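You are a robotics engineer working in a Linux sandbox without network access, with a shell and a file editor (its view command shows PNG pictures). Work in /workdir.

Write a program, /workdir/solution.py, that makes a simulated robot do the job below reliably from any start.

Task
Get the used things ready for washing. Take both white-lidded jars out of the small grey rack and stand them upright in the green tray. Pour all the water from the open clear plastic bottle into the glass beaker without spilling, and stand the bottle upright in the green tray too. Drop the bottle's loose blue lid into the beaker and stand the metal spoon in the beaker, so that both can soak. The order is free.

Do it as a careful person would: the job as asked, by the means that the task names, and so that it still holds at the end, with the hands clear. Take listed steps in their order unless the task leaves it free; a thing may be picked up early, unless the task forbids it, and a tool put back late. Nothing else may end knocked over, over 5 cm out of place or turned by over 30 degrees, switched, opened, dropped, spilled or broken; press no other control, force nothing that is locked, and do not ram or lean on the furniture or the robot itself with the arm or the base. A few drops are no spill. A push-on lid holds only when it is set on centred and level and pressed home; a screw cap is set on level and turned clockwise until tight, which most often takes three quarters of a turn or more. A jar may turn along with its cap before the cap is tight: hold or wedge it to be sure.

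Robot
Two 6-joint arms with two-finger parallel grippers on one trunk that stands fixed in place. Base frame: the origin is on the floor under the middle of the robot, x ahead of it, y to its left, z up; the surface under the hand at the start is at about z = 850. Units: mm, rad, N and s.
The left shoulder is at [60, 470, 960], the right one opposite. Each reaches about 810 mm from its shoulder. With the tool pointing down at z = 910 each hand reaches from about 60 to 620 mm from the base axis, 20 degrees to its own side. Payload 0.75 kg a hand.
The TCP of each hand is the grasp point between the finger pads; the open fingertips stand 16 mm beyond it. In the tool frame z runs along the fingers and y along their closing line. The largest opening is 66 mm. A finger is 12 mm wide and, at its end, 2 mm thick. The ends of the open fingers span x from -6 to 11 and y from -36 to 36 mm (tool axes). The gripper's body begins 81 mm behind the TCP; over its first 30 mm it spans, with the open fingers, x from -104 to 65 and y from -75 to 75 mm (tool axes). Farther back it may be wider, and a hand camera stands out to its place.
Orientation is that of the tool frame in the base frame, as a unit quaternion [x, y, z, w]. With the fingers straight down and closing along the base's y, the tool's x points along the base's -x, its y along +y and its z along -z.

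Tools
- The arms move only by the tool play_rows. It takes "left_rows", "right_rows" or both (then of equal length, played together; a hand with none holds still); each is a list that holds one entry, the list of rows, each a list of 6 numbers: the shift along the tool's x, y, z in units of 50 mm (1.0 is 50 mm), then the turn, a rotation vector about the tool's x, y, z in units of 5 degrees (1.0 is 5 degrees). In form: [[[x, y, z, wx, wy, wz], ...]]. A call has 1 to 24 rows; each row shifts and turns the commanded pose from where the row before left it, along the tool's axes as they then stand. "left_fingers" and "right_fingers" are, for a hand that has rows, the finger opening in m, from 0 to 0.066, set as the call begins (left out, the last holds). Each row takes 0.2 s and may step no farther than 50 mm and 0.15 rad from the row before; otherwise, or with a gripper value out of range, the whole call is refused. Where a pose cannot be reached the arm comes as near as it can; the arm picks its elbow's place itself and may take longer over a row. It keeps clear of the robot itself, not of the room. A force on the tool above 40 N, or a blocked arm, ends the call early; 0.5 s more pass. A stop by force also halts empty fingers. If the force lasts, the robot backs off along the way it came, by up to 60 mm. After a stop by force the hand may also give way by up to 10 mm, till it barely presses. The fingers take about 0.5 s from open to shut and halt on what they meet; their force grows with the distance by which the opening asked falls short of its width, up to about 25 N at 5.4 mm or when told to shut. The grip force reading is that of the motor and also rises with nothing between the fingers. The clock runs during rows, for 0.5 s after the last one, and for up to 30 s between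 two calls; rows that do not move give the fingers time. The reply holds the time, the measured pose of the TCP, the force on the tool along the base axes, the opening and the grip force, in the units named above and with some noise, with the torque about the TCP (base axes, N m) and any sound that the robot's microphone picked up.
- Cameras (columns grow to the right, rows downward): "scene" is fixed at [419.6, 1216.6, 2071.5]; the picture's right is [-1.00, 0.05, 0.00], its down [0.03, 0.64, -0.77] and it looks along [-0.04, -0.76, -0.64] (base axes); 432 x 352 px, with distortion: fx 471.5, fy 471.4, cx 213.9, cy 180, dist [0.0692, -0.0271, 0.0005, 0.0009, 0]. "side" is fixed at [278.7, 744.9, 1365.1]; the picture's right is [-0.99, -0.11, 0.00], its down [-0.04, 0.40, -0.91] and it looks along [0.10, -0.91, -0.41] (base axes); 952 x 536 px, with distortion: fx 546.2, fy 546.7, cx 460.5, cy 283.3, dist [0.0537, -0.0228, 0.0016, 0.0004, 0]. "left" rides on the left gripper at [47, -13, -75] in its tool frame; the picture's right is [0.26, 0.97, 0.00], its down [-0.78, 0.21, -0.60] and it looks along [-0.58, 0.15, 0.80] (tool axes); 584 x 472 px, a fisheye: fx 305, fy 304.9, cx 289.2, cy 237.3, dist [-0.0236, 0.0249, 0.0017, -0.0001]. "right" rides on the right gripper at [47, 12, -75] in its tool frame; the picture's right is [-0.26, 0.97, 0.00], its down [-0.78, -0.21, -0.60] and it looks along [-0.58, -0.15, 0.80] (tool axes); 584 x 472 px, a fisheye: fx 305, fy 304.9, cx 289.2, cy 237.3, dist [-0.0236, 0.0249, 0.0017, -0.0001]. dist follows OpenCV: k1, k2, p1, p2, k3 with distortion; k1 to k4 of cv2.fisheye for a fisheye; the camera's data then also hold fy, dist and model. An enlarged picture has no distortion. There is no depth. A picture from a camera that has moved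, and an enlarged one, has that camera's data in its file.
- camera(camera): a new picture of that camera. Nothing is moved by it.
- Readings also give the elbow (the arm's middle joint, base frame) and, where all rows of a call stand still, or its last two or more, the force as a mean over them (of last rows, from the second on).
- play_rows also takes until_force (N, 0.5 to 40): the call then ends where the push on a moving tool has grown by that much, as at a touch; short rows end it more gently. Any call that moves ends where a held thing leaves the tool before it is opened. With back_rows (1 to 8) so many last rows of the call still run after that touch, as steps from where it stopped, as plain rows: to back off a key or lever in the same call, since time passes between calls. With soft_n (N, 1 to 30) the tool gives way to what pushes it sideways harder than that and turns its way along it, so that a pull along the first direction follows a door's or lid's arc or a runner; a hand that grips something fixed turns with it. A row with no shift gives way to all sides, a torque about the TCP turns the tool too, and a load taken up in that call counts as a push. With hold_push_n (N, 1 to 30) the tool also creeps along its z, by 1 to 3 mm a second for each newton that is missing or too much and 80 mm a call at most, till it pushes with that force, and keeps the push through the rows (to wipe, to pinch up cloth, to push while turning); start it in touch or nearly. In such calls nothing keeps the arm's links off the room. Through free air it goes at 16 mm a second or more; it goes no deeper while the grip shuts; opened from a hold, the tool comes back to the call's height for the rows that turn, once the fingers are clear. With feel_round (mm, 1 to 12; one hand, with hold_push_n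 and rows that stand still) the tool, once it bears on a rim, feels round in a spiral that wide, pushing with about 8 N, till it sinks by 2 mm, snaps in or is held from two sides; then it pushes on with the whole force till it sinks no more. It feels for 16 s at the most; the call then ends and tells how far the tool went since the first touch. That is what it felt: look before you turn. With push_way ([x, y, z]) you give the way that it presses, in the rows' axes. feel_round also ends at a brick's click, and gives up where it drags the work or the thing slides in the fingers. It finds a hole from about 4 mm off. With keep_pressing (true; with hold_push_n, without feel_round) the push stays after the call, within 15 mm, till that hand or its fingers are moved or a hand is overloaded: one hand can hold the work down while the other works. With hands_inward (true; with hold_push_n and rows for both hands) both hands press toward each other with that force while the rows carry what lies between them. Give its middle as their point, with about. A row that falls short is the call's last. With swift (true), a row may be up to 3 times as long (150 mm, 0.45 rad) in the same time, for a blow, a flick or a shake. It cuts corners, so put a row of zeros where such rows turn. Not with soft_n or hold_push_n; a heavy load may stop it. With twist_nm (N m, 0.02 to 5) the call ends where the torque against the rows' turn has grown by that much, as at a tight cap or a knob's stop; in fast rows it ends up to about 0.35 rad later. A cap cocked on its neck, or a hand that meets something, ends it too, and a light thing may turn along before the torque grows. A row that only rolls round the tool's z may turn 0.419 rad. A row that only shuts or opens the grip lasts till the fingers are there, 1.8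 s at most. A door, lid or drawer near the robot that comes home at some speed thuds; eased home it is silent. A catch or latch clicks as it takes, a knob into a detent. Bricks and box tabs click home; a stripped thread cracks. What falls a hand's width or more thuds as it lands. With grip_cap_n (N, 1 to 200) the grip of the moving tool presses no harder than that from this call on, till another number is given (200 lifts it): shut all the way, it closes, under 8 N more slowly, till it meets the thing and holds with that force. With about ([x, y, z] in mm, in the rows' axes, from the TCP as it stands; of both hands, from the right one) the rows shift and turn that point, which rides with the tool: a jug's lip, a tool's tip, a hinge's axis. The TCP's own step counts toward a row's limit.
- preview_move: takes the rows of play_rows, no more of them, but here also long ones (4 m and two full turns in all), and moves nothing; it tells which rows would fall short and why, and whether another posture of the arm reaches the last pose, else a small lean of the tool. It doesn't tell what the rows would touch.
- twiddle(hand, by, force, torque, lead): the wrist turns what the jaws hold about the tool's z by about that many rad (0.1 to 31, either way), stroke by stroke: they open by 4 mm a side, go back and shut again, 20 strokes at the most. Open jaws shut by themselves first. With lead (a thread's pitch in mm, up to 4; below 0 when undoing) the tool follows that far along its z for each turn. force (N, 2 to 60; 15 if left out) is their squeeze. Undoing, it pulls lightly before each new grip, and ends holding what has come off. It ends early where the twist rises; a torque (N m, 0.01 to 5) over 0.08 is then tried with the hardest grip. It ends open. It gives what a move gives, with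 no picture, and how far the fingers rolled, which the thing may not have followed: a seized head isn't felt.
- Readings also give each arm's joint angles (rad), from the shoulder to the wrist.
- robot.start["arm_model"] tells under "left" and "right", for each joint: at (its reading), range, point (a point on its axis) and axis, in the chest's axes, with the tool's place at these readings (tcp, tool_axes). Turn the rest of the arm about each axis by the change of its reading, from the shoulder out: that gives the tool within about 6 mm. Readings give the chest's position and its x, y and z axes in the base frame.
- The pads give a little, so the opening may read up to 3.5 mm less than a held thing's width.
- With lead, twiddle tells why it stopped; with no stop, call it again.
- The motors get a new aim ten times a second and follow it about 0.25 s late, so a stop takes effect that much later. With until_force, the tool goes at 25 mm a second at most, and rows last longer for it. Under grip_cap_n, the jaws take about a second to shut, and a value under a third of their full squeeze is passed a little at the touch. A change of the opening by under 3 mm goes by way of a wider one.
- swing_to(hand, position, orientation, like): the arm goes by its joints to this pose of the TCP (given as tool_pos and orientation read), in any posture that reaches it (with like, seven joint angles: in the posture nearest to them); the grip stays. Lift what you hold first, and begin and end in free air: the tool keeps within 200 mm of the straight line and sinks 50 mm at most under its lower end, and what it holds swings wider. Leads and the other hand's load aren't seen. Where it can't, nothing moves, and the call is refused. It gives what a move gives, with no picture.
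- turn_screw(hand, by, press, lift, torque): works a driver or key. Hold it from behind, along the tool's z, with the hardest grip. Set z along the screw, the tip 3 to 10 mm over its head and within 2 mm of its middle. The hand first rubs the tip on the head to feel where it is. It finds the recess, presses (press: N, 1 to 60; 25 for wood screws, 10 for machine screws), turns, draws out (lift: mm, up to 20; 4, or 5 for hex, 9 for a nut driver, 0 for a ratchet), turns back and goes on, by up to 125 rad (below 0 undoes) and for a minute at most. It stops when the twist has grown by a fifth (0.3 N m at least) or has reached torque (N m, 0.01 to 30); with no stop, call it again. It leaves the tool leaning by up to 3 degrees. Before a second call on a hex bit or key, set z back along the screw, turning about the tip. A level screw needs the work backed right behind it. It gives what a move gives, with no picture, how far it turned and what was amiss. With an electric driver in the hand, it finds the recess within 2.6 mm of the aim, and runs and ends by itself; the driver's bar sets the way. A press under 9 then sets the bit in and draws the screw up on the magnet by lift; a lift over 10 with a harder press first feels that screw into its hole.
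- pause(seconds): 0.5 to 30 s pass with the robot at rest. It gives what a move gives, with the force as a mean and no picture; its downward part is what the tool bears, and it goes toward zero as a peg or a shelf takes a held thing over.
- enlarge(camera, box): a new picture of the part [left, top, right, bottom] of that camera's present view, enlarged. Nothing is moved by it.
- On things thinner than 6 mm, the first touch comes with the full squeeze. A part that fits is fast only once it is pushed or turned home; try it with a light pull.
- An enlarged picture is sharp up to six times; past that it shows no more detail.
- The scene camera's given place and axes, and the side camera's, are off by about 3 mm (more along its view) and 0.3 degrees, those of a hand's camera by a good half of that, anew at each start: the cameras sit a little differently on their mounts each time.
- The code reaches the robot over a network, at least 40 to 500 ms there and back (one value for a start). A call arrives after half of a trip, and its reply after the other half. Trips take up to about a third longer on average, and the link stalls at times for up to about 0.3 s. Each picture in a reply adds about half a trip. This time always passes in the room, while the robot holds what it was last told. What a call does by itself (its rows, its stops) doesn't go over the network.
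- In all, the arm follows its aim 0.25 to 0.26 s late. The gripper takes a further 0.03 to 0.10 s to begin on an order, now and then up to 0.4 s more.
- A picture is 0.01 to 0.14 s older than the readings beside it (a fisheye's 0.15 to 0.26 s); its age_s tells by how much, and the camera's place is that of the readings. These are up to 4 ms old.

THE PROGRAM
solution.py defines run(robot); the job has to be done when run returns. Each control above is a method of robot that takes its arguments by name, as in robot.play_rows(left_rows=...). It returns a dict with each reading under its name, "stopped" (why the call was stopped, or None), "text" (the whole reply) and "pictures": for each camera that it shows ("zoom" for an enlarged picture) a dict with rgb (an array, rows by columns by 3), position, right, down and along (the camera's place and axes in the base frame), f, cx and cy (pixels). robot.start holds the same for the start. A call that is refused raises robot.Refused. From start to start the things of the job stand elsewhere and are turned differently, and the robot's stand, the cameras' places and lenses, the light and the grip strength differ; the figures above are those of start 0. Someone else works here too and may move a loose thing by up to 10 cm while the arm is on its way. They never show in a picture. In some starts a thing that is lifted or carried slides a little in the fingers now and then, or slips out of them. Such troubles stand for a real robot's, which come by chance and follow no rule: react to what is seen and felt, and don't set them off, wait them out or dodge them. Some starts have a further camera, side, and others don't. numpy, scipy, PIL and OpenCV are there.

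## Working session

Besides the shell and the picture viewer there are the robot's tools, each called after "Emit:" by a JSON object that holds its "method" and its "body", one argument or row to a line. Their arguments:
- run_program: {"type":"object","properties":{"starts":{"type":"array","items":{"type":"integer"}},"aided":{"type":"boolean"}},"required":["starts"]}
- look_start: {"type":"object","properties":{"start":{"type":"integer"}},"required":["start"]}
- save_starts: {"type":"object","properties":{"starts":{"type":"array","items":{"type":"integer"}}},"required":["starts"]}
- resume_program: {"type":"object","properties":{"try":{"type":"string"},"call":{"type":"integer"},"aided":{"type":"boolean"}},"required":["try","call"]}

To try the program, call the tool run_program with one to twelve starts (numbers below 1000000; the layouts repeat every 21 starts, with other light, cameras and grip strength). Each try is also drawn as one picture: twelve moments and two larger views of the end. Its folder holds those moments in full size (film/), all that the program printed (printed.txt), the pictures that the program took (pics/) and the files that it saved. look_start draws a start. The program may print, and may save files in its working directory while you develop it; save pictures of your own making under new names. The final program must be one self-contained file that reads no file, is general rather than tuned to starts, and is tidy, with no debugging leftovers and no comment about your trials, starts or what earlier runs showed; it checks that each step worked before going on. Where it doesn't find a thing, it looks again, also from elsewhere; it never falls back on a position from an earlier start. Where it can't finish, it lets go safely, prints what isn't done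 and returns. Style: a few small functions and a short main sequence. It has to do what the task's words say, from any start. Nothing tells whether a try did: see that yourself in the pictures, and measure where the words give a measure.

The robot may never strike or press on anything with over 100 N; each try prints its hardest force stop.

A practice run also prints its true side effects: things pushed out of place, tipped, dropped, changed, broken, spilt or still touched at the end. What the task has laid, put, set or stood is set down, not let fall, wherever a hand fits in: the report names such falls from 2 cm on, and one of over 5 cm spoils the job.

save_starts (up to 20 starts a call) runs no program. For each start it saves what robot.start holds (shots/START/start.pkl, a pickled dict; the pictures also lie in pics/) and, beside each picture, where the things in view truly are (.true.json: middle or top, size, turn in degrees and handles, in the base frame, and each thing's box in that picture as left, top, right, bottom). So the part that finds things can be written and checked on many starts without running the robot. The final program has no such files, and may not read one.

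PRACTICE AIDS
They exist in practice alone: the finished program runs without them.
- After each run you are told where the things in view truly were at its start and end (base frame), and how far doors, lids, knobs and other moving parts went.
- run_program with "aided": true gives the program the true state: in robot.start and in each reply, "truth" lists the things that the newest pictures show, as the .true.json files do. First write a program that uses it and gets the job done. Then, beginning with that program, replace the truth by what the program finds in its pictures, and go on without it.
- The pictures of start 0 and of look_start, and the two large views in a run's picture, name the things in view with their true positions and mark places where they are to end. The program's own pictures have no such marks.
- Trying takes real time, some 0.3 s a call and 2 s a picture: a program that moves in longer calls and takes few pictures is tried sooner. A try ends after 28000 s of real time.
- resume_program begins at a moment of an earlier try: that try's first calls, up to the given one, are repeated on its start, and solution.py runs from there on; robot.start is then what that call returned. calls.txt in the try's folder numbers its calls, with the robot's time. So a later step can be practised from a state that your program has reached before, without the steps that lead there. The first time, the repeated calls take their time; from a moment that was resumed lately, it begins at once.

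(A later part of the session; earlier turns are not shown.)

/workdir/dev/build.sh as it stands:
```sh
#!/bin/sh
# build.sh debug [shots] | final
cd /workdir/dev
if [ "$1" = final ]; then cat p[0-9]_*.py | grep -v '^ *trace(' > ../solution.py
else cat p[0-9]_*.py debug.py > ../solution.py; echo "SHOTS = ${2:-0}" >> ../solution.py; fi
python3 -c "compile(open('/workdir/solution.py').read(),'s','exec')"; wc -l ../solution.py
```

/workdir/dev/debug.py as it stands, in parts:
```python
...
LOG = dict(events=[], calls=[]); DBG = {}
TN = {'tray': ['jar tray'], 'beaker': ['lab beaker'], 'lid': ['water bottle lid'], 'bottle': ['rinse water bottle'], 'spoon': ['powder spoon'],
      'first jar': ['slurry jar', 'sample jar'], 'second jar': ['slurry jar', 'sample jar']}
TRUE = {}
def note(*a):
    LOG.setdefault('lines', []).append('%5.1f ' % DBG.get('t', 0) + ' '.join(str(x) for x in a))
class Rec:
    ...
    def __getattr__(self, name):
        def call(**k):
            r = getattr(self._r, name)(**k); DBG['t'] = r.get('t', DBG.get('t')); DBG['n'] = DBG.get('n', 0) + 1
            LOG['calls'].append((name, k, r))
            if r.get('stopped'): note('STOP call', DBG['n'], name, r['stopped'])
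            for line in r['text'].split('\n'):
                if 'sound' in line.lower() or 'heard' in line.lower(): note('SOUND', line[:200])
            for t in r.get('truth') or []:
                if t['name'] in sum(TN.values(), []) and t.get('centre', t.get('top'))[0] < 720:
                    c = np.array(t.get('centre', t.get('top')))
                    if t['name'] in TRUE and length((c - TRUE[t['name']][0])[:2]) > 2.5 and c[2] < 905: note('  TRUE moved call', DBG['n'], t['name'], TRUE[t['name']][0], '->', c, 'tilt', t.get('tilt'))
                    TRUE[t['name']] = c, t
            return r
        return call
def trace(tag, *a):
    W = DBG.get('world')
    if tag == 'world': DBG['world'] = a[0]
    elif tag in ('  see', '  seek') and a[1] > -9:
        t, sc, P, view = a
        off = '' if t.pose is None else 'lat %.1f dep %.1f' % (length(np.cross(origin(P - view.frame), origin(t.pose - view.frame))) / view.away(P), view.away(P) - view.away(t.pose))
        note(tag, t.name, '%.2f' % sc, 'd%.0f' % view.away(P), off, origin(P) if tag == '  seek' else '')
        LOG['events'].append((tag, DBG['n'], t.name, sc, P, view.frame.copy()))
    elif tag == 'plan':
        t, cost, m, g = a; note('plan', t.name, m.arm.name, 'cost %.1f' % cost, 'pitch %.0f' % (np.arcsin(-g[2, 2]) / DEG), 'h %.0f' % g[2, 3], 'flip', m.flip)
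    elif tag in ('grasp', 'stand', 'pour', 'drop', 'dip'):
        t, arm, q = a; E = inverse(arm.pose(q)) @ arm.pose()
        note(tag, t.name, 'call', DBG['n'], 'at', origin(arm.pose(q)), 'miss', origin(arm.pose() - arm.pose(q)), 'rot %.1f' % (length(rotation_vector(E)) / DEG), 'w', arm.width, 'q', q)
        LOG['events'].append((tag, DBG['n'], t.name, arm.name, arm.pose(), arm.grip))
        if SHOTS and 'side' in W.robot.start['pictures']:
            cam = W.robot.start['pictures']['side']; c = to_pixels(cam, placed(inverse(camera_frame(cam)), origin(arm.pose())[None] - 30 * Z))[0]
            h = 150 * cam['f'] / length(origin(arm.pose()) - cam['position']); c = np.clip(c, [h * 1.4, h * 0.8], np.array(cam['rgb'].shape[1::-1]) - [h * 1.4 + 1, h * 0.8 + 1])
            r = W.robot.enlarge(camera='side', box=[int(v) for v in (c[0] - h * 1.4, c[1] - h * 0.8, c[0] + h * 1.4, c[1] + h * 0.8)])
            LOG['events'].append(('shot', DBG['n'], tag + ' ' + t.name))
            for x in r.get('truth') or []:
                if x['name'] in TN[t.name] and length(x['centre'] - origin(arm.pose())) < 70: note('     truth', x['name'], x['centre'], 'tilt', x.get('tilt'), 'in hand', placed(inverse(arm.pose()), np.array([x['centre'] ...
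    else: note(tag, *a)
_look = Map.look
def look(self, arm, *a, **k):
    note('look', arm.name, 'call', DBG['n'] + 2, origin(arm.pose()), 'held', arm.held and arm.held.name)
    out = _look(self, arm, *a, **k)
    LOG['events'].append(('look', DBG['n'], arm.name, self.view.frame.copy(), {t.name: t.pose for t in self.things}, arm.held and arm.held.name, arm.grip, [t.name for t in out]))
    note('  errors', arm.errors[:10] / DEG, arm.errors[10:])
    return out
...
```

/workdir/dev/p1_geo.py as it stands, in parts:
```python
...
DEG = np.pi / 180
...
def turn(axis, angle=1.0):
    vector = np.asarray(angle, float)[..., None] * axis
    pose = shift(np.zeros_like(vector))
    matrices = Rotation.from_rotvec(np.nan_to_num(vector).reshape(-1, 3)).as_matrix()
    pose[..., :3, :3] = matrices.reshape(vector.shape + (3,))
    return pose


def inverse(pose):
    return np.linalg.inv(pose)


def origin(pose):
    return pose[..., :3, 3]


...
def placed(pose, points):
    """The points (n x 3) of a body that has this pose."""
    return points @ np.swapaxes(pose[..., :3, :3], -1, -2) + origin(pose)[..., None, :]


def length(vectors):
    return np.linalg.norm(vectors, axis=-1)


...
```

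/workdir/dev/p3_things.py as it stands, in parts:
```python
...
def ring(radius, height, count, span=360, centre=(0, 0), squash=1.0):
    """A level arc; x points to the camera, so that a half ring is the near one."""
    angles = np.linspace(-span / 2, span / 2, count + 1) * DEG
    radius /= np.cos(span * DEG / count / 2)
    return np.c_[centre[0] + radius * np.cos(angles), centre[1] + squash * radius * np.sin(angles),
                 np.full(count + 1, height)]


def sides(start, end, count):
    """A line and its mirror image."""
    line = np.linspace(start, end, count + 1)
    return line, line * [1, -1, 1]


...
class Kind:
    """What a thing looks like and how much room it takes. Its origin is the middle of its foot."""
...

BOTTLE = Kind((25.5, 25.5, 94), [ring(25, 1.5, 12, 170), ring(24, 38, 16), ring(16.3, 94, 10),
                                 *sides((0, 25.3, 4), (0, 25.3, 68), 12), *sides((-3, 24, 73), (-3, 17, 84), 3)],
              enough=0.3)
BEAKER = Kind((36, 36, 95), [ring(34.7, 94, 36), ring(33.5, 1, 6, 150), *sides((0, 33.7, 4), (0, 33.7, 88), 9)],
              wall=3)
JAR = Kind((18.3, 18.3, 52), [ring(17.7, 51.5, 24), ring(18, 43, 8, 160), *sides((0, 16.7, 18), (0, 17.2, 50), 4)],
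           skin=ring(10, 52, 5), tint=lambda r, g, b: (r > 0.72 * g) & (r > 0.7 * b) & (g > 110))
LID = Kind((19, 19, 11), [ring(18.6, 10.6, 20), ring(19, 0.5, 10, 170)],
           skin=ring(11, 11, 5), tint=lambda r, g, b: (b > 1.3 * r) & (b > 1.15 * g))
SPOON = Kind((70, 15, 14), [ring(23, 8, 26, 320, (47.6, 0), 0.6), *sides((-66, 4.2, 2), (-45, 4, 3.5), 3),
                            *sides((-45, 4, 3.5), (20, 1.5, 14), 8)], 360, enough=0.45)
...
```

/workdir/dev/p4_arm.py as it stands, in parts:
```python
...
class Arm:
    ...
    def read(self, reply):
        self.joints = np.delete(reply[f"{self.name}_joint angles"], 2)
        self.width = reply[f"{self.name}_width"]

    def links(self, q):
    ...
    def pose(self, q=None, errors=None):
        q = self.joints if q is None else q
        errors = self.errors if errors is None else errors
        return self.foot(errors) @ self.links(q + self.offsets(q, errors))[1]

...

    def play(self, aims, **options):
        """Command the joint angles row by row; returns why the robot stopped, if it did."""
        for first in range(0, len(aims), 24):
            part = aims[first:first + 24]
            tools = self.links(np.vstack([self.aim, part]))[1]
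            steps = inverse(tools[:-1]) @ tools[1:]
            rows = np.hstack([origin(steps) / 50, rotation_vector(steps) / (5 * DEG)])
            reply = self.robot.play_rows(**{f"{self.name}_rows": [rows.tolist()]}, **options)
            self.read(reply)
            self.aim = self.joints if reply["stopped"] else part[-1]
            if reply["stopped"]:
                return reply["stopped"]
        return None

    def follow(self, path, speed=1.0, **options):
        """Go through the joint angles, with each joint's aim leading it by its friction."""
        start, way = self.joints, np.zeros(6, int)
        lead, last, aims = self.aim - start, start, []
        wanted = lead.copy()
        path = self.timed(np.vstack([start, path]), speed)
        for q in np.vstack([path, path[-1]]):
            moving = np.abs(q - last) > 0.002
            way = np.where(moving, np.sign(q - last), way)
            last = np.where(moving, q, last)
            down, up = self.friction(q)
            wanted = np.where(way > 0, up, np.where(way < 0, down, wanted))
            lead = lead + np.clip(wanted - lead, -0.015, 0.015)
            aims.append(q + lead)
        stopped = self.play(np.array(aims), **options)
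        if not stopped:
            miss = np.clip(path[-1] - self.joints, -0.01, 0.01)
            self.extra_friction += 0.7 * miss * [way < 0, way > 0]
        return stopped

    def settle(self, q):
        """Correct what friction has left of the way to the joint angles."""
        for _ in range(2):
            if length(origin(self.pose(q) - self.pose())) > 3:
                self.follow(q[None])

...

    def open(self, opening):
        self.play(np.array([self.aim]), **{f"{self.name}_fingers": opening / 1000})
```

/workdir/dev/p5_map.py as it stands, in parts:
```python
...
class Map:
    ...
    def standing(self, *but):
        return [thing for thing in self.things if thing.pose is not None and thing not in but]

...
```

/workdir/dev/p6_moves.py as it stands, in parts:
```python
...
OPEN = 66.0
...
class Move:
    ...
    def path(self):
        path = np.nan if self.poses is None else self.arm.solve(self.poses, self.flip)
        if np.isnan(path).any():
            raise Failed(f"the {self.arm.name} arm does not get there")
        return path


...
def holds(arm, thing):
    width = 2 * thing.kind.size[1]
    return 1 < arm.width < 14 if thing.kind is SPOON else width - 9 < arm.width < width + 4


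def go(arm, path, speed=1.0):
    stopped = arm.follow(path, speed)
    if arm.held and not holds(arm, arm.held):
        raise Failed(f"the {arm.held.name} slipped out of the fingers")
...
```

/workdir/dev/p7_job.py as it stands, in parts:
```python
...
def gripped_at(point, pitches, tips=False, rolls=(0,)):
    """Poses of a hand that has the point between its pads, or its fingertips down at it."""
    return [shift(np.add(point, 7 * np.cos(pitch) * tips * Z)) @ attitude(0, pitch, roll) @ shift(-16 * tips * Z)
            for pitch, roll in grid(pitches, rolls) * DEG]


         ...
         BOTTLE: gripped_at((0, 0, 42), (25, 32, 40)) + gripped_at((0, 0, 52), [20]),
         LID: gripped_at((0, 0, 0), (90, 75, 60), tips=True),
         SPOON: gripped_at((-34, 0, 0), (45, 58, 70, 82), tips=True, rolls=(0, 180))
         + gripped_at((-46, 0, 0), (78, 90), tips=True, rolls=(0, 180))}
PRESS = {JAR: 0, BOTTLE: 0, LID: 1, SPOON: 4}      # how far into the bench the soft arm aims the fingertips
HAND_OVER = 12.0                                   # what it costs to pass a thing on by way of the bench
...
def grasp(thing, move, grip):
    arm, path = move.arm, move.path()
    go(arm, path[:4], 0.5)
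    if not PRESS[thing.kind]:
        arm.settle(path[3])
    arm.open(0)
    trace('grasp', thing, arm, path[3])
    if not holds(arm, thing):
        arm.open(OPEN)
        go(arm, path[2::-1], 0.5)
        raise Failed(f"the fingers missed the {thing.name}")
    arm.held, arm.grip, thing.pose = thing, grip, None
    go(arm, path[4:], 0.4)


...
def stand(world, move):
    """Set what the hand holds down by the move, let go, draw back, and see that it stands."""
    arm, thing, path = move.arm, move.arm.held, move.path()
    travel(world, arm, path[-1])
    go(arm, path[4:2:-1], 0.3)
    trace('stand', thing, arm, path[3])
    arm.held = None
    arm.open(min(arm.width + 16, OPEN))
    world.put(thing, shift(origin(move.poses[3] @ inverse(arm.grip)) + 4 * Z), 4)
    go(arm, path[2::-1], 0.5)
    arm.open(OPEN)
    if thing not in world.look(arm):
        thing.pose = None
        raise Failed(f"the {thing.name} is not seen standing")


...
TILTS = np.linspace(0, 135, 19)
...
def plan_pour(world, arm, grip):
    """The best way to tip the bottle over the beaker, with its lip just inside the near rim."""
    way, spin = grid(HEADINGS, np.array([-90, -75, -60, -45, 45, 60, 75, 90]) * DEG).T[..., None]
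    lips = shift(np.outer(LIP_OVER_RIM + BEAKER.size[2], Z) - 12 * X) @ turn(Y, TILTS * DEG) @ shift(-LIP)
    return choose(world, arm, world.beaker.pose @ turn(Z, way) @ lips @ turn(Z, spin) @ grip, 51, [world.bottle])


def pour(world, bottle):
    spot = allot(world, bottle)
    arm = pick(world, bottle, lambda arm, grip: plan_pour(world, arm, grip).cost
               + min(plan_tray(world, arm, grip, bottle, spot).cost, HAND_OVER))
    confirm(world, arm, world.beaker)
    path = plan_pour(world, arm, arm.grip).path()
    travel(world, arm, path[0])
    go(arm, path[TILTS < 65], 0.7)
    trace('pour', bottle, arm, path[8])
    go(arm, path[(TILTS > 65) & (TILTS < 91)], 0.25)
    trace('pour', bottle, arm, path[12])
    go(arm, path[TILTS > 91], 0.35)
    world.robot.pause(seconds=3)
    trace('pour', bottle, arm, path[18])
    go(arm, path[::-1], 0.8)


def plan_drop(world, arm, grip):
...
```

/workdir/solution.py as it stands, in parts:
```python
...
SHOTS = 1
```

View /workdir/dev/out.png

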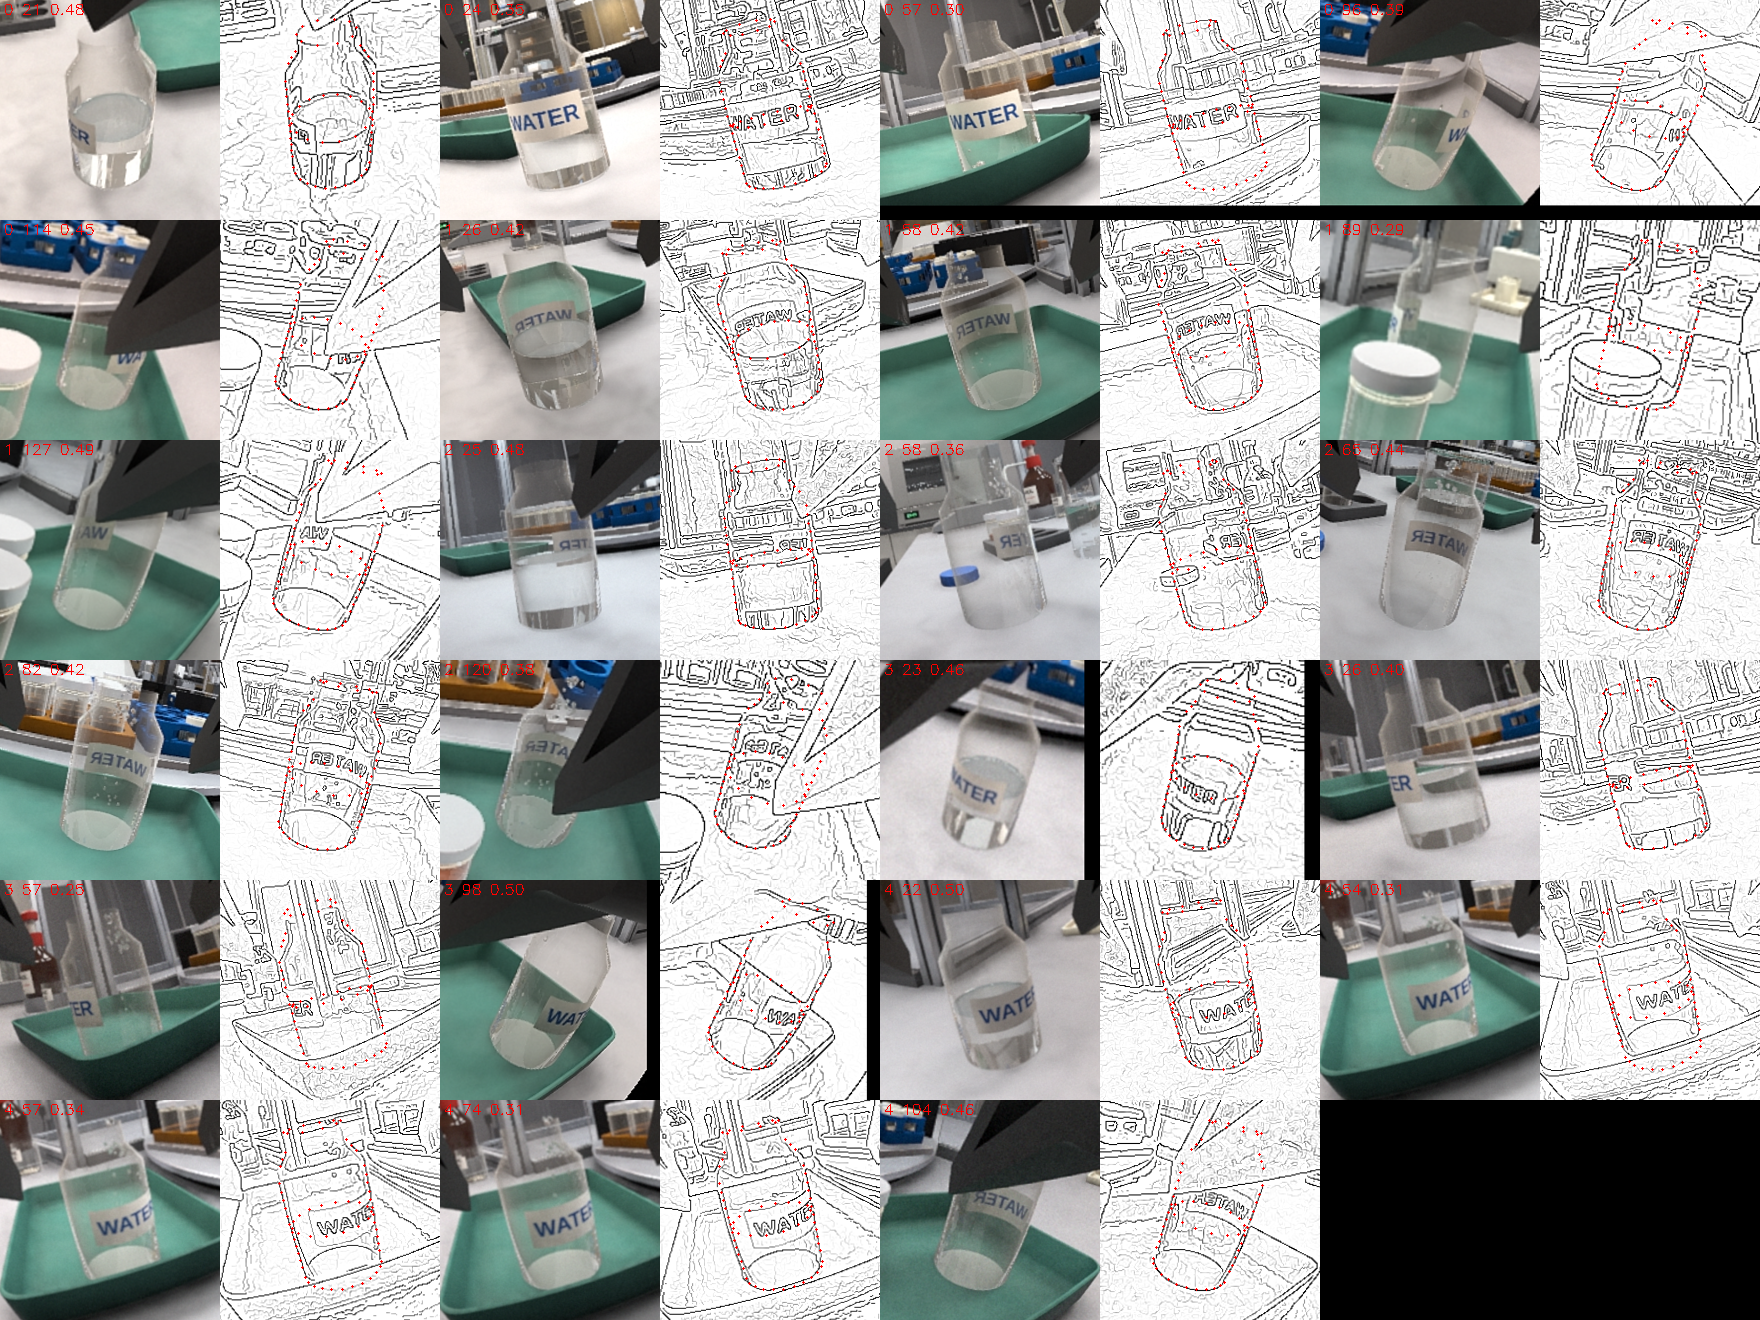

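```bash
cd /workdir/dev; python3 - <<'E'
def sub(f,a,b):
    s=open(f).read(); assert s.count(a)==1,(f,a,s.count(a)); open(f,'w').write(s.replace(a,b))
sub('p3_things.py','''BOTTLE = Kind((25.5, 25.5, 94), [ring(25, 1.5, 12, 170), ring(24, 38, 16), ring(16.3, 94, 10),
                                 *sides((0, 25.3, 4), (0, 25.3, 68), 12), *sides((-3, 24, 73), (-3, 17, 84), 3)],
              enough=0.3)
''','''FLANKS = [ring(16.3, 94, 8), *sides((0, 25.3, 4), (0, 25.3, 68), 12), *sides((-3, 24, 73), (-3, 17, 84), 3)]
BOTTLE = Kind((25.5, 25.5, 94), [*FLANKS, ring(25, 1.5, 12, 170), ring(24, 38, 16)], enough=0.3)
EMPTY_BOTTLE = Kind(BOTTLE.size, [*FLANKS, ring(24.7, 1.5, 20)], enough=0.3)
''')
sub('p4_arm.py','''        self.width = reply[f"{self.name}_width"]
''','''        self.width, self.squeeze = reply[f"{self.name}_width"], reply[f"{self.name}_finger_force"]
''')
sub('p4_arm.py','''    def play(self, aims, **options):
        """Command the joint angles row by row; returns why the robot stopped, if it did."""
''','''    def play(self, aims, opening=None):
        """Command the joint angles row by row; returns why the robot stopped, if it did."""
        options = {} if opening is None else {f"{self.name}_fingers": opening / 1000}
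''')
sub('p4_arm.py','def follow(self, path, speed=1.0, **options):','def follow(self, path, speed=1.0, opening=None):')
sub('p4_arm.py','self.play(np.array(aims), **options)','self.play(np.array(aims), opening)')
sub('p4_arm.py','''    def open(self, opening):
        self.play(np.array([self.aim]), **{f"{self.name}_fingers": opening / 1000})
''','''    def relax(self):
        """Stop pressing on whatever the hand has met."""
        self.play(self.joints[None])

    def open(self, opening):
        self.play(self.aim[None], opening)
''')
sub('p6_moves.py','''    return 1 < arm.width < 14 if thing.kind is SPOON else width - 9 < arm.width < width + 4


def go(arm, path, speed=1.0):
    stopped = arm.follow(path, speed)
''','''    return arm.squeeze > 5 and (1 < arm.width < 14 if thing.kind is SPOON else width - 9 < arm.width < width + 4)


def go(arm, path, speed=1.0, opening=None):
    stopped = arm.follow(path, speed, opening)
''')
sub('p7_job.py','''         LID: gripped''','''         EMPTY_BOTTLE: gripped_at((0, 0, 42), (25, 32, 40)) + gripped_at((0, 0, 52), [20]),
         LID: gripped''')
sub('p7_job.py','PRESS = {JAR: 0, BOTTLE: 0, LID: 1, SPOON: 4} ','PRESS = {JAR: 0, BOTTLE: 0, EMPTY_BOTTLE: 0, LID: 0, SPOON: 2} ')
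sub('p7_job.py','''    go(arm, path[:4], 0.5)
    if not PRESS[thing.kind]:
        arm.settle(path[3])
''','''    go(arm, path[:4], 0.5, min(2 * thing.kind.size[1] + 24, OPEN) if thing.kind is not SPOON else 36)
    trace('reach', thing, arm, path[3])
    if thing.kind in (LID, SPOON):
        arm.relax()
    else:
        arm.settle(path[3])
''')
sub('p7_job.py','''    arm.held = None
    arm.open(min(arm.width + 16, OPEN))
''','''    arm.relax()
    arm.held = None
    arm.open(min(arm.width + 16, OPEN))
''')
sub('p7_job.py','''    go(arm, path[(TILTS > 65) & (TILTS < 91)], 0.25)
    trace('pour', bottle, arm, path[12])
    go(arm, path[TILTS > 91], 0.35)
''','''    go(arm, path[TILTS > 65], 0.6)
''')
sub('p7_job.py','''    go(arm, path[::-1], 0.8)
''','''    go(arm, path[::-1], 0.8)
    bottle.kind = EMPTY_BOTTLE
''')
sub('p7_job.py','- 12 * X) @ turn(Y, TILTS','- 10 * X) @ turn(Y, TILTS')
# debug
sub('debug.py',"elif tag in ('grasp', 'stand', 'pour', 'drop', 'dip'):","elif tag in ('reach', 'grasp', 'stand', 'pour', 'drop', 'dip'):")
sub('debug.py',"'w', arm.width, 'q', q)","'w', arm.width, 'F', DBG['last'][arm.name + '_contact_force'], 'q', q)")
sub('debug.py',"if SHOTS and 'side'","if tag != 'reach' and SHOTS and 'side'")
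sub('debug.py',"            LOG['calls'].append((name, k, r))\n","            LOG['calls'].append((name, k, r))\n            if 't' in r: DBG['last'] = r\n")
sub('debug.py',"""            for x in r.get('truth') or []:
                if x['name'] in TN[t.name] and length(x['centre'] - origin(arm.pose())) < 70: note('     truth', x['name'], x['centre'], 'tilt', x.get('tilt'), 'in hand', placed(inverse(arm.pose()), np.array([x['centre']]))[0])
""","")
sub('debug.py',"""            return r
        return call
""","""            W = DBG.get('world')
            for arm in (W.arms if W and 't' in r else []):
                if arm.held:
                    q = np.delete(r[arm.name + '_joint angles'], 2); P = arm.pose(q) @ inverse(arm.grip); mid = placed(P, np.array([[0, 0, {'spoon': 7, 'lid': 5.5, 'bottle': 47}.get(arm.held.name, 24)]]))[0]
                    xs = [x for x in r.get('truth') or [] if x['name'] in TN[arm.held.name] and x['centre'][0] < 720]
                    if xs:
                        x = min(xs, key=lambda x: length(x['centre'] - mid)); d = (x['centre'] - DBG.get('off', 0) - mid) @ arm.pose(q)[:3, :3]; dt = x.get('tilt', 0) - np.arccos(P[2, 2].clip(-1, 1)) / DEG
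                        old = DBG.get('inhand')
                        if old is None or old[0] is not arm.held or length(d - old[1]) > 4 or abs(dt - old[2]) > 5:
                            note('     in hand', arm.held.name, 'call', DBG['n'], d, 'tilt off %.0f' % dt, 'w', r[arm.name + '_width'], 'z', x['centre'][2]); DBG['inhand'] = arm.held, d, dt
            return r
        return call
""")
sub('debug.py',"""    note('  errors',""","""    offs = [TRUE[TN[t.name][0]][0][:2] - origin(t.pose)[:2] for t in self.standing() if t.name in ('tray', 'beaker', 'lid', 'bottle', 'spoon') and TN[t.name][0] in TRUE]
    if offs: DBG['off'] = np.r_[np.median(offs, 0), 0]
    note('  errors',""")
E
./build.sh debug 1
```

```text
1163 ../solution.py
```

Emit:
{"method": "run_program", "body": {
  "starts": [4,5,6,7,8,9,10,11],
  "aided": true
}}

```text
start 4: the program ran to its end; ended at 307 s after 148 calls; force stops 0; side effects: none; picture: runs/010_start4/film.png
truly, at the start (base frame, mm): rinse water bottle middle [525.0, -202.0, 897.0], turned -112.0 degrees; lab beaker middle [310.0, -52.0, 897.0], turned 94.0 degrees; jar tray top [596.0, 31.0, 854.0], turned -104.0 degrees; slurry jar middle [401.0, 180.0, 878.0], turned -90.0 degrees; sample jar middle [401.0, 100.0, 878.0], turned -50.0 degrees; water bottle lid middle [320.0, 40.0, 855.0], turned -90.0 degrees; powder spoon middle [301.0, -184.0, 857.0], turned -62.0 degrees; emergency stop button middle [580.0, -540.0, 1093.0], slid to 0.0 (shut 0.0, open 8.0); ethanol pump middle [595.0, 450.0, 1046.0], slid to -0.0 (shut 0.0, open 20.0); cell light switch middle [597.0, -485.0, 1016.0], turned to 90.0 degrees (shut 0.0, open 90.0); next button middle [602.0, -430.0, 1018.0], slid to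 -0.0 (shut 0.0, open 4.0); cell power switch middle [598.0, -540.0, 1016.0], turned to 90.0 degrees (shut 0.0, open 90.0); back button middle [602.0, -375.0, 1018.0], slid to -0.0 (shut 0.0, open 4.0); crucible middle [533.0, -495.0, 872.0], turned -90.0 degrees; crucible middle [533.0, -540.0, 872.0], turned -53.0 degrees; ethanol dispenser middle [571.0, 450.0, 936.0], turned -90.0 degrees
truly, at the end (base frame, mm): rinse water bottle middle [580.0, -19.0, 901.0], turned 8.0 degrees; lab beaker middle [310.0, -52.0, 897.0], turned 94.0 degrees; jar tray top [596.0, 31.0, 854.0], turned -105.0 degrees; slurry jar middle [633.0, 56.0, 878.0], turned -114.0 degrees; sample jar middle [583.0, 100.0, 878.0], turned -86.0 degrees; water bottle lid middle [321.0, -49.0, 868.0], turned -39.0 degrees; powder spoon middle [316.0, -44.0, 914.0], turned -155.0 degrees; lab balance tare button middle [371.0, 870.0, 911.0], slid to -0.0 (shut 0.0, open 2.0); mixer time dial middle [379.0, -794.0, 888.0], turned to 0.0 degrees (shut 0.0, open 90.0); mixer start button middle [384.0, -753.0, 890.0], slid to -0.0 (shut 0.0, open 4.0); lab balance side door middle [490.0, 829.0, 1042.0], slid to 0.0 (shut 0.0, open 108.0)
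truly, parts that move: emergency stop button slides from 0 (shut) to 8 (open) mm: 0 at the start, 0 to 0 on the way, 0 at the end; ethanol pump slides from 0 (shut) to 20 (open) mm: -0 at the start, -0 to -0 on the way, -0 at the end; cell light switch turns from 0 (shut) to 90 (open) degrees: 90 at the start, 90 to 90 on the way, 90 at the end; next button slides from 0 (shut) to 4 (open) mm: -0 at the start, -0 to -0 on the way, -0 at the end; cell power switch turns from 0 (shut) to 90 (open) degrees: 90 at the start, 90 to 90 on the way, 90 at the end; back button slides from 0 (shut) to 4 (open) mm: -0 at the start, -0 to -0 on the way, -0 at the end; lab balance tare button slides from 0 (shut) to 2 (open) mm: -0 at the start, -0 to -0 on the way, -0 at the end; mixer hood turns from 0 (shut) to 80 (open) degrees: -0 at the start, -0 to -0 on the way, -0 at the end
robot time 307, real 771, calls 148

start 5: the program ran to its end; ended at 321 s after 150 calls; force stops 0; side effects: none; picture: runs/010_start5/film.png
truly, at the start (base frame, mm): rinse water bottle middle [587.0, -97.0, 897.0], turned 133.0 degrees; lab beaker middle [444.0, -51.0, 897.0], turned -49.0 degrees; jar tray top [597.0, 67.0, 854.0], turned -97.0 degrees; slurry jar middle [401.0, 230.0, 878.0], turned -90.0 degrees; sample jar middle [401.0, 150.0, 878.0], turned -50.0 degrees; water bottle lid middle [320.0, 90.0, 855.0], turned -90.0 degrees; powder spoon middle [399.0, -274.0, 857.0], turned 14.0 degrees; jar lid middle [401.0, 150.0, 901.0], turned -50.0 degrees; jar lid middle [401.0, 230.0, 901.0], turned -90.0 degrees; transfer rack middle [420.0, 190.0, 858.0], turned -90.0 degrees; back button middle [602.0, -325.0, 1018.0], slid to -0.0 (shut 0.0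, open 4.0)
truly, at the end (base frame, mm): rinse water bottle middle [621.0, 10.0, 901.0], turned 146.0 degrees; lab beaker middle [445.0, -54.0, 897.0], turned -50.0 degrees; jar tray top [597.0, 67.0, 854.0], turned -97.0 degrees; slurry jar middle [569.0, 69.0, 878.0], turned -103.0 degrees; sample jar middle [627.0, 95.0, 878.0], turned -111.0 degrees; water bottle lid middle [447.0, -63.0, 859.0], turned -115.0 degrees; powder spoon middle [431.0, -34.0, 929.0], turned -52.0 degrees; mixer time dial middle [379.0, -744.0, 888.0], turned to 0.0 degrees (shut 0.0, open 90.0); mixer start button middle [384.0, -703.0, 890.0], slid to -0.0 (shut 0.0, open 4.0); lab balance side door middle [490.0, 879.0, 1042.0], slid to 0.0 (shut 0.0, open 108.0)
truly, parts that move: back button slides from 0 (shut) to 4 (open) mm: -0 at the start, -0 to -0 on the way, -0 at the end; lab balance tare button slides from 0 (shut) to 2 (open) mm: -0 at the start, -0 to -0 on the way, -0 at the end; lab balance side door slides from 0 (shut) to 108 (open) mm: 0 at the start, 0 to 0 on the way, 0 at the end; mixer start button slides from 0 (shut) to 4 (open) mm: -0 at the start, -0 to -0 on the way, -0 at the end; mixer time dial turns from 0 (shut) to 90 (open) degrees: 0 at the start, 0 to 0 on the way, 0 at the end; mixer hood turns from 0 (shut) to 80 (open) degrees: -0 at the start, -0 to -0 on the way, -0 at the end; mixer cup turns from 0 (shut) to 360 (open) degrees: -0 at the start, -0 to -0 on the way, -0 at the end; emergency stop button slides from 0 (shut) to 8 (open) mm: 0 at the start, 0 to 0 on the way, 0 at the end
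robot time 321, real 758, calls 150

start 6: the program ran to its end; ended at 330 s after 149 calls; force stops 0; side effects: none; picture: runs/010_start6/film.png
truly, at the start (base frame, mm): rinse water bottle middle [614.0, -185.0, 897.0], turned 137.0 degrees; lab beaker middle [321.0, -55.0, 897.0], turned -180.0 degrees; jar tray top [599.0, 15.0, 854.0], turned -103.0 degrees; slurry jar middle [401.0, 230.0, 878.0], turned -90.0 degrees; sample jar middle [401.0, 150.0, 878.0], turned -50.0 degrees; water bottle lid middle [320.0, 90.0, 855.0], turned -90.0 degrees; powder spoon middle [338.0, -234.0, 857.0], turned 43.0 degrees; jar lid middle [401.0, 150.0, 901.0], turned -50.0 degrees; mixer hood middle [500.0, -695.0, 977.0], turned to -0.0 degrees (shut 0.0, open 80.0); mixer start button middle [384.0, -703.0, 890.0], slid to -0.0 (shut 0.0, open 4.0); mixer time dial middle [379.0, -744.0, 888.0], turned to 0.0 degrees (shut 0.0, open 90.0); jar lid middle [401.0, 230.0, 901.0], turned -90.0 degrees; mixer cup middle [500.0, -695.0, 940.0], turned to -0.0 degrees (shut 0.0, open 360.0); emergency stop button middle [580.0, -490.0, 1093.0], slid to 0.0 (shut 0.0, open 8.0); transfer rack middle [420.0, 190.0, 858.0], turned -90.0 degrees; jar mixer middle [495.0, -695.0, 900.0], turned -90.0 degrees
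truly, at the end (base frame, mm): rinse water bottle middle [587.0, -45.0, 901.0], turned -125.0 degrees; lab beaker middle [321.0, -55.0, 897.0], turned -180.0 degrees; jar tray top [599.0, 15.0, 854.0], turned -103.0 degrees; slurry jar middle [579.0, 54.0, 878.0], turned -115.0 degrees; sample jar middle [636.0, 38.0, 878.0], turned -123.0 degrees; water bottle lid middle [315.0, -62.0, 859.0], turned -126.0 degrees; powder spoon middle [305.0, -35.0, 930.0], turned -51.0 degrees; mixer time dial middle [379.0, -744.0, 888.0], turned to 0.0 degrees (shut 0.0, open 90.0); mixer start button middle [384.0, -703.0, 890.0], slid to -0.0 (shut 0.0, open 4.0)
truly, parts that move: mixer hood turns from 0 (shut) to 80 (open) degrees: -0 at the start, -0 to -0 on the way, -0 at the end; mixer start button slides from 0 (shut) to 4 (open) mm: -0 at the start, -0 to -0 on the way, -0 at the end; mixer time dial turns from 0 (shut) to 90 (open) degrees: 0 at the start, 0 to 0 on the way, 0 at the end; mixer cup turns from 0 (shut) to 360 (open) degrees: -0 at the start, -0 to -0 on the way, -0 at the end; emergency stop button slides from 0 (shut) to 8 (open) mm: 0 at the start, 0 to 0 on the way, 0 at the end; cell power switch turns from 0 (shut) to 90 (open) degrees: 90 at the start, 90 to 90 on the way, 90 at the end; cell light switch turns from 0 (shut) to 90 (open) degrees: 90 at the start, 90 to 90 on the way, 90 at the end; lab balance tare button slides from 0 (shut) to 2 (open) mm: -0 at the start, -0 to -0 on the way, -0 at the end
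robot time 330, real 806, calls 149

start 7: the program ran to its end; ended at 310 s after 152 calls; force stops 0; side effects: none; picture: runs/010_start7/film.png
truly, at the start (base frame, mm): rinse water bottle middle [478.0, -314.0, 897.0], turned 67.0 degrees; lab beaker middle [367.0, -110.0, 897.0], turned 47.0 degrees; jar tray top [578.0, -70.0, 854.0], turned -3.0 degrees; slurry jar middle [401.0, 180.0, 878.0], turned -90.0 degrees; sample jar middle [401.0, 100.0, 878.0], turned -50.0 degrees; water bottle lid middle [320.0, 40.0, 855.0], turned -90.0 degrees; powder spoon middle [405.0, -346.0, 857.0], turned 84.0 degrees; ethanol pump middle [595.0, 450.0, 1046.0], slid to -0.0 (shut 0.0, open 20.0); ethanol dispenser middle [571.0, 450.0, 936.0], turned -90.0 degrees; back button middle [602.0, -375.0, 1018.0], slid to -0.0 (shut 0.0, open 4.0); jar lid middle [401.0, 180.0, 901.0], turned -90.0 degrees; next button middle [602.0, -430.0, 1018.0], slid to -0.0 (shut 0.0, open 4.0); lab balance side door middle [490.0, 829.0, 1042.0], slid to 0.0 (shut 0.0, open 108.0); grit pot middle [600.0, 575.0, 880.0], turned -90.0 degrees
truly, at the end (base frame, mm): rinse water bottle middle [636.0, -77.0, 901.0], turned 6.0 degrees; lab beaker middle [367.0, -110.0, 897.0], turned 47.0 degrees; jar tray top [578.0, -70.0, 854.0], turned -3.0 degrees; slurry jar middle [514.0, -37.0, 878.0], turned -66.0 degrees; sample jar middle [545.0, -98.0, 878.0], turned -26.0 degrees; water bottle lid middle [370.0, -118.0, 859.0], turned -114.0 degrees; powder spoon middle [360.0, -85.0, 930.0], turned -67.0 degrees; lab balance tare button middle [372.0, 870.0, 911.0], slid to -0.0 (shut 0.0, open 2.0); mixer time dial middle [379.0, -794.0, 888.0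], turned to 0.0 degrees (shut 0.0, open 90.0); mixer start button middle [384.0, -753.0, 890.0], slid to -0.0 (shut 0.0, open 4.0); lab balance side door middle [490.0, 829.0, 1042.0], slid to 0.0 (shut 0.0, open 108.0)
truly, parts that move: ethanol pump slides from 0 (shut) to 20 (open) mm: -0 at the start, -0 to -0 on the way, -0 at the end; back button slides from 0 (shut) to 4 (open) mm: -0 at the start, -0 to -0 on the way, -0 at the end; next button slides from 0 (shut) to 4 (open) mm: -0 at the start, -0 to -0 on the way, -0 at the end; lab balance side door slides from 0 (shut) to 108 (open) mm: 0 at the start, 0 to 0 on the way, 0 at the end; lab balance tare button slides from 0 (shut) to 2 (open) mm: -0 at the start, -0 to -0 on the way, -0 at the end; mixer start button slides from 0 (shut) to 4 (open) mm: -0 at the start, -0 to -0 on the way, -0 at the end; mixer time dial turns from 0 (shut) to 90 (open) degrees: 0 at the start, 0 to 0 on the way, 0 at the end; emergency stop button slides from 0 (shut) to 8 (open) mm: 0 at the start, 0 to 0 on the way, 0 at the end
robot time 310, real 772, calls 152

start 8: the program ran to its end; ended at 995 s after 444 calls; force stops 0; side effects: none; picture: runs/010_start8/film.png
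truly, at the start (base frame, mm): rinse water bottle middle [519.0, -196.0, 897.0], turned -148.0 degrees; lab beaker middle [272.0, -65.0, 897.0], turned 180.0 degrees; jar tray top [590.0, 86.0, 854.0], turned 96.0 degrees; slurry jar middle [401.0, 180.0, 878.0], turned -90.0 degrees; sample jar middle [401.0, 100.0, 878.0], turned -50.0 degrees; water bottle lid middle [320.0, 40.0, 855.0], turned -90.0 degrees; powder spoon middle [355.0, -237.0, 857.0], turned -131.0 degrees; jar lid middle [401.0, 100.0, 901.0], turned -50.0 degrees; jar lid middle [401.0, 180.0, 901.0], turned -90.0 degrees; transfer rack middle [420.0, 140.0, 858.0], turned -90.0 degrees; back button middle [602.0, -375.0, 1018.0], slid to -0.0 (shut 0.0, open 4.0); next button middle [602.0, -430.0, 1018.0], slid to -0.0 (shut 0.0, open 4.0)
truly, at the end (base frame, mm): rinse water bottle middle [592.0, 23.0, 901.0], turned -127.0 degrees; lab beaker middle [272.0, -64.0, 897.0], turned -180.0 degrees; jar tray top [590.0, 85.0, 854.0], turned 96.0 degrees; slurry jar middle [620.0, 123.0, 878.0], turned -89.0 degrees; sample jar middle [561.0, 115.0, 878.0], turned -38.0 degrees; water bottle lid middle [274.0, -67.0, 894.0], turned -112.0 degrees; powder spoon middle [355.0, -237.0, 857.0], turned -131.0 degrees; mixer time dial middle [379.0, -794.0, 888.0], turned to 0.0 degrees (shut 0.0, open 90.0); mixer start button middle [384.0, -753.0, 890.0], slid to -0.0 (shut 0.0, open 4.0); lab balance side door middle [490.0, 829.0, 1042.0], slid to 0.0 (shut 0.0, open 108.0)
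truly, parts that move: back button slides from 0 (shut) to 4 (open) mm: -0 at the start, -0 to -0 on the way, -0 at the end; next button slides from 0 (shut) to 4 (open) mm: -0 at the start, -0 to -0 on the way, -0 at the end; lab balance tare button slides from 0 (shut) to 2 (open) mm: -0 at the start, -0 to -0 on the way, -0 at the end; lab balance side door slides from 0 (shut) to 108 (open) mm: 0 at the start, 0 to 0 on the way, 0 at the end; mixer start button slides from 0 (shut) to 4 (open) mm: -0 at the start, -0 to -0 on the way, -0 at the end; mixer time dial turns from 0 (shut) to 90 (open) degrees: 0 at the start, 0 to 0 on the way, 0 at the end; emergency stop button slides from 0 (shut) to 8 (open) mm: 0 at the start, 0 to 0 on the way, 0 at the end; cell light switch turns from 0 (shut) to 90 (open) degrees: 90 at the start, 90 to 90 on the way, 90 at the end
424 Trouble with: stand the spoon in the beaker: the spoon is not where it is seen from afar
612 Trouble with: stand the spoon in the beaker: the spoon is not where it is seen from afar
798 Trouble with: stand the spoon in the beaker: the spoon is not where it is seen from afar
979 Trouble with: stand the spoon in the beaker: the spoon is not where it is seen from afar
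985 Not done: stand the spoon in the beaker
robot time 995, real 2046, calls 444

start 9: the program ran to its end; ended at 359 s after 158 calls; force stops 0; side effects: none; picture: runs/010_start9/film.png
truly, at the start (base frame, mm): rinse water bottle middle [519.0, -69.0, 897.0], turned -91.0 degrees; lab beaker middle [340.0, 45.0, 897.0], turned 116.0 degrees; jar tray top [591.0, 145.0, 854.0], turned -80.0 degrees; slurry jar middle [401.0, 280.0, 878.0], turned -90.0 degrees; sample jar middle [401.0, 200.0, 878.0], turned -50.0 degrees; water bottle lid middle [320.0, 140.0, 855.0], turned -90.0 degrees; powder spoon middle [358.0, -301.0, 857.0], turned 7.0 degrees; emergency stop button middle [580.0, -440.0, 1093.0], slid to 0.0 (shut 0.0, open 8.0); mixer hood middle [500.0, -645.0, 977.0], turned to -0.0 degrees (shut 0.0, open 80.0); cell power switch middle [598.0, -440.0, 1016.0], turned to 90.0 degrees (shut 0.0, open 90.0); jar lid middle [401.0, 200.0, 901.0], turned -50.0 degrees; mixer start button middle [384.0, -653.0, 890.0], slid to -0.0 (shut 0.0, open 4.0); cell light switch middle [597.0, -385.0, 1016.0], turned to 90.0 degrees (shut 0.0, open 90.0); mixer cup middle [500.0, -645.0, 940.0], turned to -0.0 degrees (shut 0.0, open 360.0); jar lid middle [401.0, 280.0, 901.0], turned -90.0 degrees; mixer time dial middle [379.0, -694.0, 888.0], turned to 0.0 degrees (shut 0.0, open 90.0)
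truly, at the end (base frame, mm): rinse water bottle middle [627.0, 84.0, 901.0], turned -78.0 degrees; lab beaker middle [340.0, 45.0, 897.0], turned 116.0 degrees; jar tray top [591.0, 145.0, 854.0], turned -80.0 degrees; slurry jar middle [580.0, 207.0, 878.0], turned -150.0 degrees; sample jar middle [561.0, 138.0, 878.0], turned -2.0 degrees; water bottle lid middle [346.0, 40.0, 859.0], turned -59.0 degrees; powder spoon middle [325.0, 68.0, 930.0], turned -65.0 degrees; mixer time dial middle [379.0, -694.0, 888.0], turned to 0.0 degrees (shut 0.0, open 90.0); mixer start button middle [384.0, -653.0, 890.0], slid to -0.0 (shut 0.0, open 4.0)
truly, parts that move: emergency stop button slides from 0 (shut) to 8 (open) mm: 0 at the start, 0 to 0 on the way, 0 at the end; mixer hood turns from 0 (shut) to 80 (open) degrees: -0 at the start, -0 to -0 on the way, -0 at the end; cell power switch turns from 0 (shut) to 90 (open) degrees: 90 at the start, 90 to 90 on the way, 90 at the end; mixer start button slides from 0 (shut) to 4 (open) mm: -0 at the start, -0 to -0 on the way, -0 at the end; cell light switch turns from 0 (shut) to 90 (open) degrees: 90 at the start, 90 to 90 on the way, 90 at the end; mixer cup turns from 0 (shut) to 360 (open) degrees: -0 at the start, -0 to -0 on the way, -0 at the end; mixer time dial turns from 0 (shut) to 90 (open) degrees: 0 at the start, 0 to 0 on the way, 0 at the end; next button slides from 0 (shut) to 4 (open) mm: -0 at the start, -0 to -0 on the way, -0 at the end
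robot time 359, real 876, calls 158

start 10: the program ran to its end; ended at 317 s after 149 calls; force stops 0; side effects: none; picture: runs/010_start10/film.png
truly, at the start (base frame, mm): rinse water bottle middle [558.0, -234.0, 897.0], turned 165.0 degrees; lab beaker middle [379.0, -139.0, 897.0], turned 163.0 degrees; jar tray top [555.0, 20.0, 854.0], turned -95.0 degrees; slurry jar middle [401.0, 180.0, 878.0], turned -90.0 degrees; sample jar middle [401.0, 100.0, 878.0], turned -50.0 degrees; water bottle lid middle [320.0, 40.0, 855.0], turned -90.0 degrees; powder spoon middle [294.0, -275.0, 857.0], turned 75.0 degrees; ethanol pump middle [595.0, 450.0, 1046.0], slid to -0.0 (shut 0.0, open 20.0); ethanol dispenser middle [571.0, 450.0, 936.0], turned -90.0 degrees; jar lid middle [401.0, 100.0, 901.0], turned -50.0 degrees; jar lid middle [401.0, 180.0, 901.0], turned -90.0 degrees; lab balance side door middle [490.0, 829.0, 1042.0], slid to 0.0 (shut 0.0, open 108.0); grit pot middle [600.0, 575.0, 880.0], turned -90.0 degrees
truly, at the end (base frame, mm): rinse water bottle middle [570.0, -38.0, 901.0], turned -156.0 degrees; lab beaker middle [379.0, -138.0, 897.0], turned 163.0 degrees; jar tray top [555.0, 20.0, 854.0], turned -95.0 degrees; slurry jar middle [587.0, 54.0, 878.0], turned -7.0 degrees; sample jar middle [534.0, 88.0, 878.0], turned -86.0 degrees; water bottle lid middle [381.0, -145.0, 859.0], turned -110.0 degrees; powder spoon middle [370.0, -115.0, 929.0], turned -73.0 degrees; mixer time dial middle [379.0, -794.0, 888.0], turned to 0.0 degrees (shut 0.0, open 90.0); mixer start button middle [384.0, -753.0, 890.0], slid to -0.0 (shut 0.0, open 4.0)
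truly, parts that move: ethanol pump slides from 0 (shut) to 20 (open) mm: -0 at the start, -0 to -0 on the way, -0 at the end; lab balance side door slides from 0 (shut) to 108 (open) mm: 0 at the start, 0 to 0 on the way, 0 at the end; lab balance tare button slides from 0 (shut) to 2 (open) mm: -0 at the start, -0 to -0 on the way, -0 at the end; mixer start button slides from 0 (shut) to 4 (open) mm: -0 at the start, -0 to -0 on the way, -0 at the end; mixer time dial turns from 0 (shut) to 90 (open) degrees: 0 at the start, 0 to 0 on the way, 0 at the end; mixer hood turns from 0 (shut) to 80 (open) degrees: -0 at the start, -0 to -0 on the way, -0 at the end; mixer cup turns from 0 (shut) to 360 (open) degrees: -0 at the start, -0 to -0 on the way, -0 at the end; back button slides from 0 (shut) to 4 (open) mm: -0 at the start, -0 to -0 on the way, -0 at the end
robot time 317, real 765, calls 149

start 11: the program ran to its end; ended at 366 s after 175 calls; force stops 0; side effects: none; picture: runs/010_start11/film.png
truly, at the start (base frame, mm): rinse water bottle middle [553.0, -326.0, 897.0], turned -172.0 degrees; lab beaker middle [361.0, -128.0, 897.0], turned -75.0 degrees; jar tray top [553.0, -159.0, 854.0], turned -103.0 degrees; slurry jar middle [401.0, 130.0, 878.0], turned -90.0 degrees; sample jar middle [401.0, 50.0, 878.0], turned -50.0 degrees; water bottle lid middle [320.0, -10.0, 855.0], turned -90.0 degrees; powder spoon middle [419.0, -456.0, 857.0], turned -172.0 degrees; ethanol pump middle [595.0, 400.0, 1046.0], slid to -0.0 (shut 0.0, open 20.0); back button middle [602.0, -425.0, 1018.0], slid to -0.0 (shut 0.0, open 4.0); next button middle [602.0, -480.0, 1018.0], slid to -0.0 (shut 0.0, open 4.0); lab balance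 side door middle [490.0, 779.0, 1042.0], slid to 0.0 (shut 0.0, open 108.0); emergency stop button middle [580.0, -590.0, 1093.0], slid to 0.0 (shut 0.0, open 8.0); cell light switch middle [597.0, -535.0, 1016.0], turned to 90.0 degrees (shut 0.0, open 90.0); ethanol dispenser middle [571.0, 400.0, 936.0], turned -90.0 degrees; cell power switch middle [598.0, -590.0, 1016.0], turned to 90.0 degrees (shut 0.0, open 90.0); grit pot middle [600.0, 525.0, 880.0], turned -90.0 degrees
truly, at the end (base frame, mm): rinse water bottle middle [593.0, -107.0, 901.0], turned -124.0 degrees; lab beaker middle [361.0, -128.0, 897.0], turned -75.0 degrees; jar tray top [553.0, -159.0, 854.0], turned -103.0 degrees; slurry jar middle [537.0, -223.0, 878.0], turned -55.0 degrees; sample jar middle [525.0, -152.0, 878.0], turned -109.0 degrees; water bottle lid middle [358.0, -138.0, 859.0], turned -133.0 degrees; powder spoon middle [378.0, -117.0, 928.0], turned -143.0 degrees; lab balance tare button middle [371.0, 820.0, 911.0], slid to -0.0 (shut 0.0, open 2.0); mixer time dial middle [379.0, -844.0, 888.0], turned to 0.0 degrees (shut 0.0, open 90.0); mixer start button middle [384.0, -803.0, 890.0], slid to -0.0 (shut 0.0, open 4.0); lab balance side door middle [490.0, 779.0, 1042.0], slid to 0.0 (shut 0.0, open 108.0)
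truly, parts that move: ethanol pump slides from 0 (shut) to 20 (open) mm: -0 at the start, -0 to -0 on the way, -0 at the end; back button slides from 0 (shut) to 4 (open) mm: -0 at the start, -0 to -0 on the way, -0 at the end; next button slides from 0 (shut) to 4 (open) mm: -0 at the start, -0 to -0 on the way, -0 at the end; lab balance side door slides from 0 (shut) to 108 (open) mm: 0 at the start, 0 to 0 on the way, 0 at the end; emergency stop button slides from 0 (shut) to 8 (open) mm: 0 at the start, 0 to 0 on the way, 0 at the end; cell light switch turns from 0 (shut) to 90 (open) degrees: 90 at the start, 90 to 90 on the way, 90 at the end; cell power switch turns from 0 (shut) to 90 (open) degrees: 90 at the start, 90 to 90 on the way, 90 at the end; lab balance tare button slides from 0 (shut) to 2 (open) mm: -0 at the start, -0 to -0 on the way, -0 at the end
robot time 366, real 933, calls 175
```

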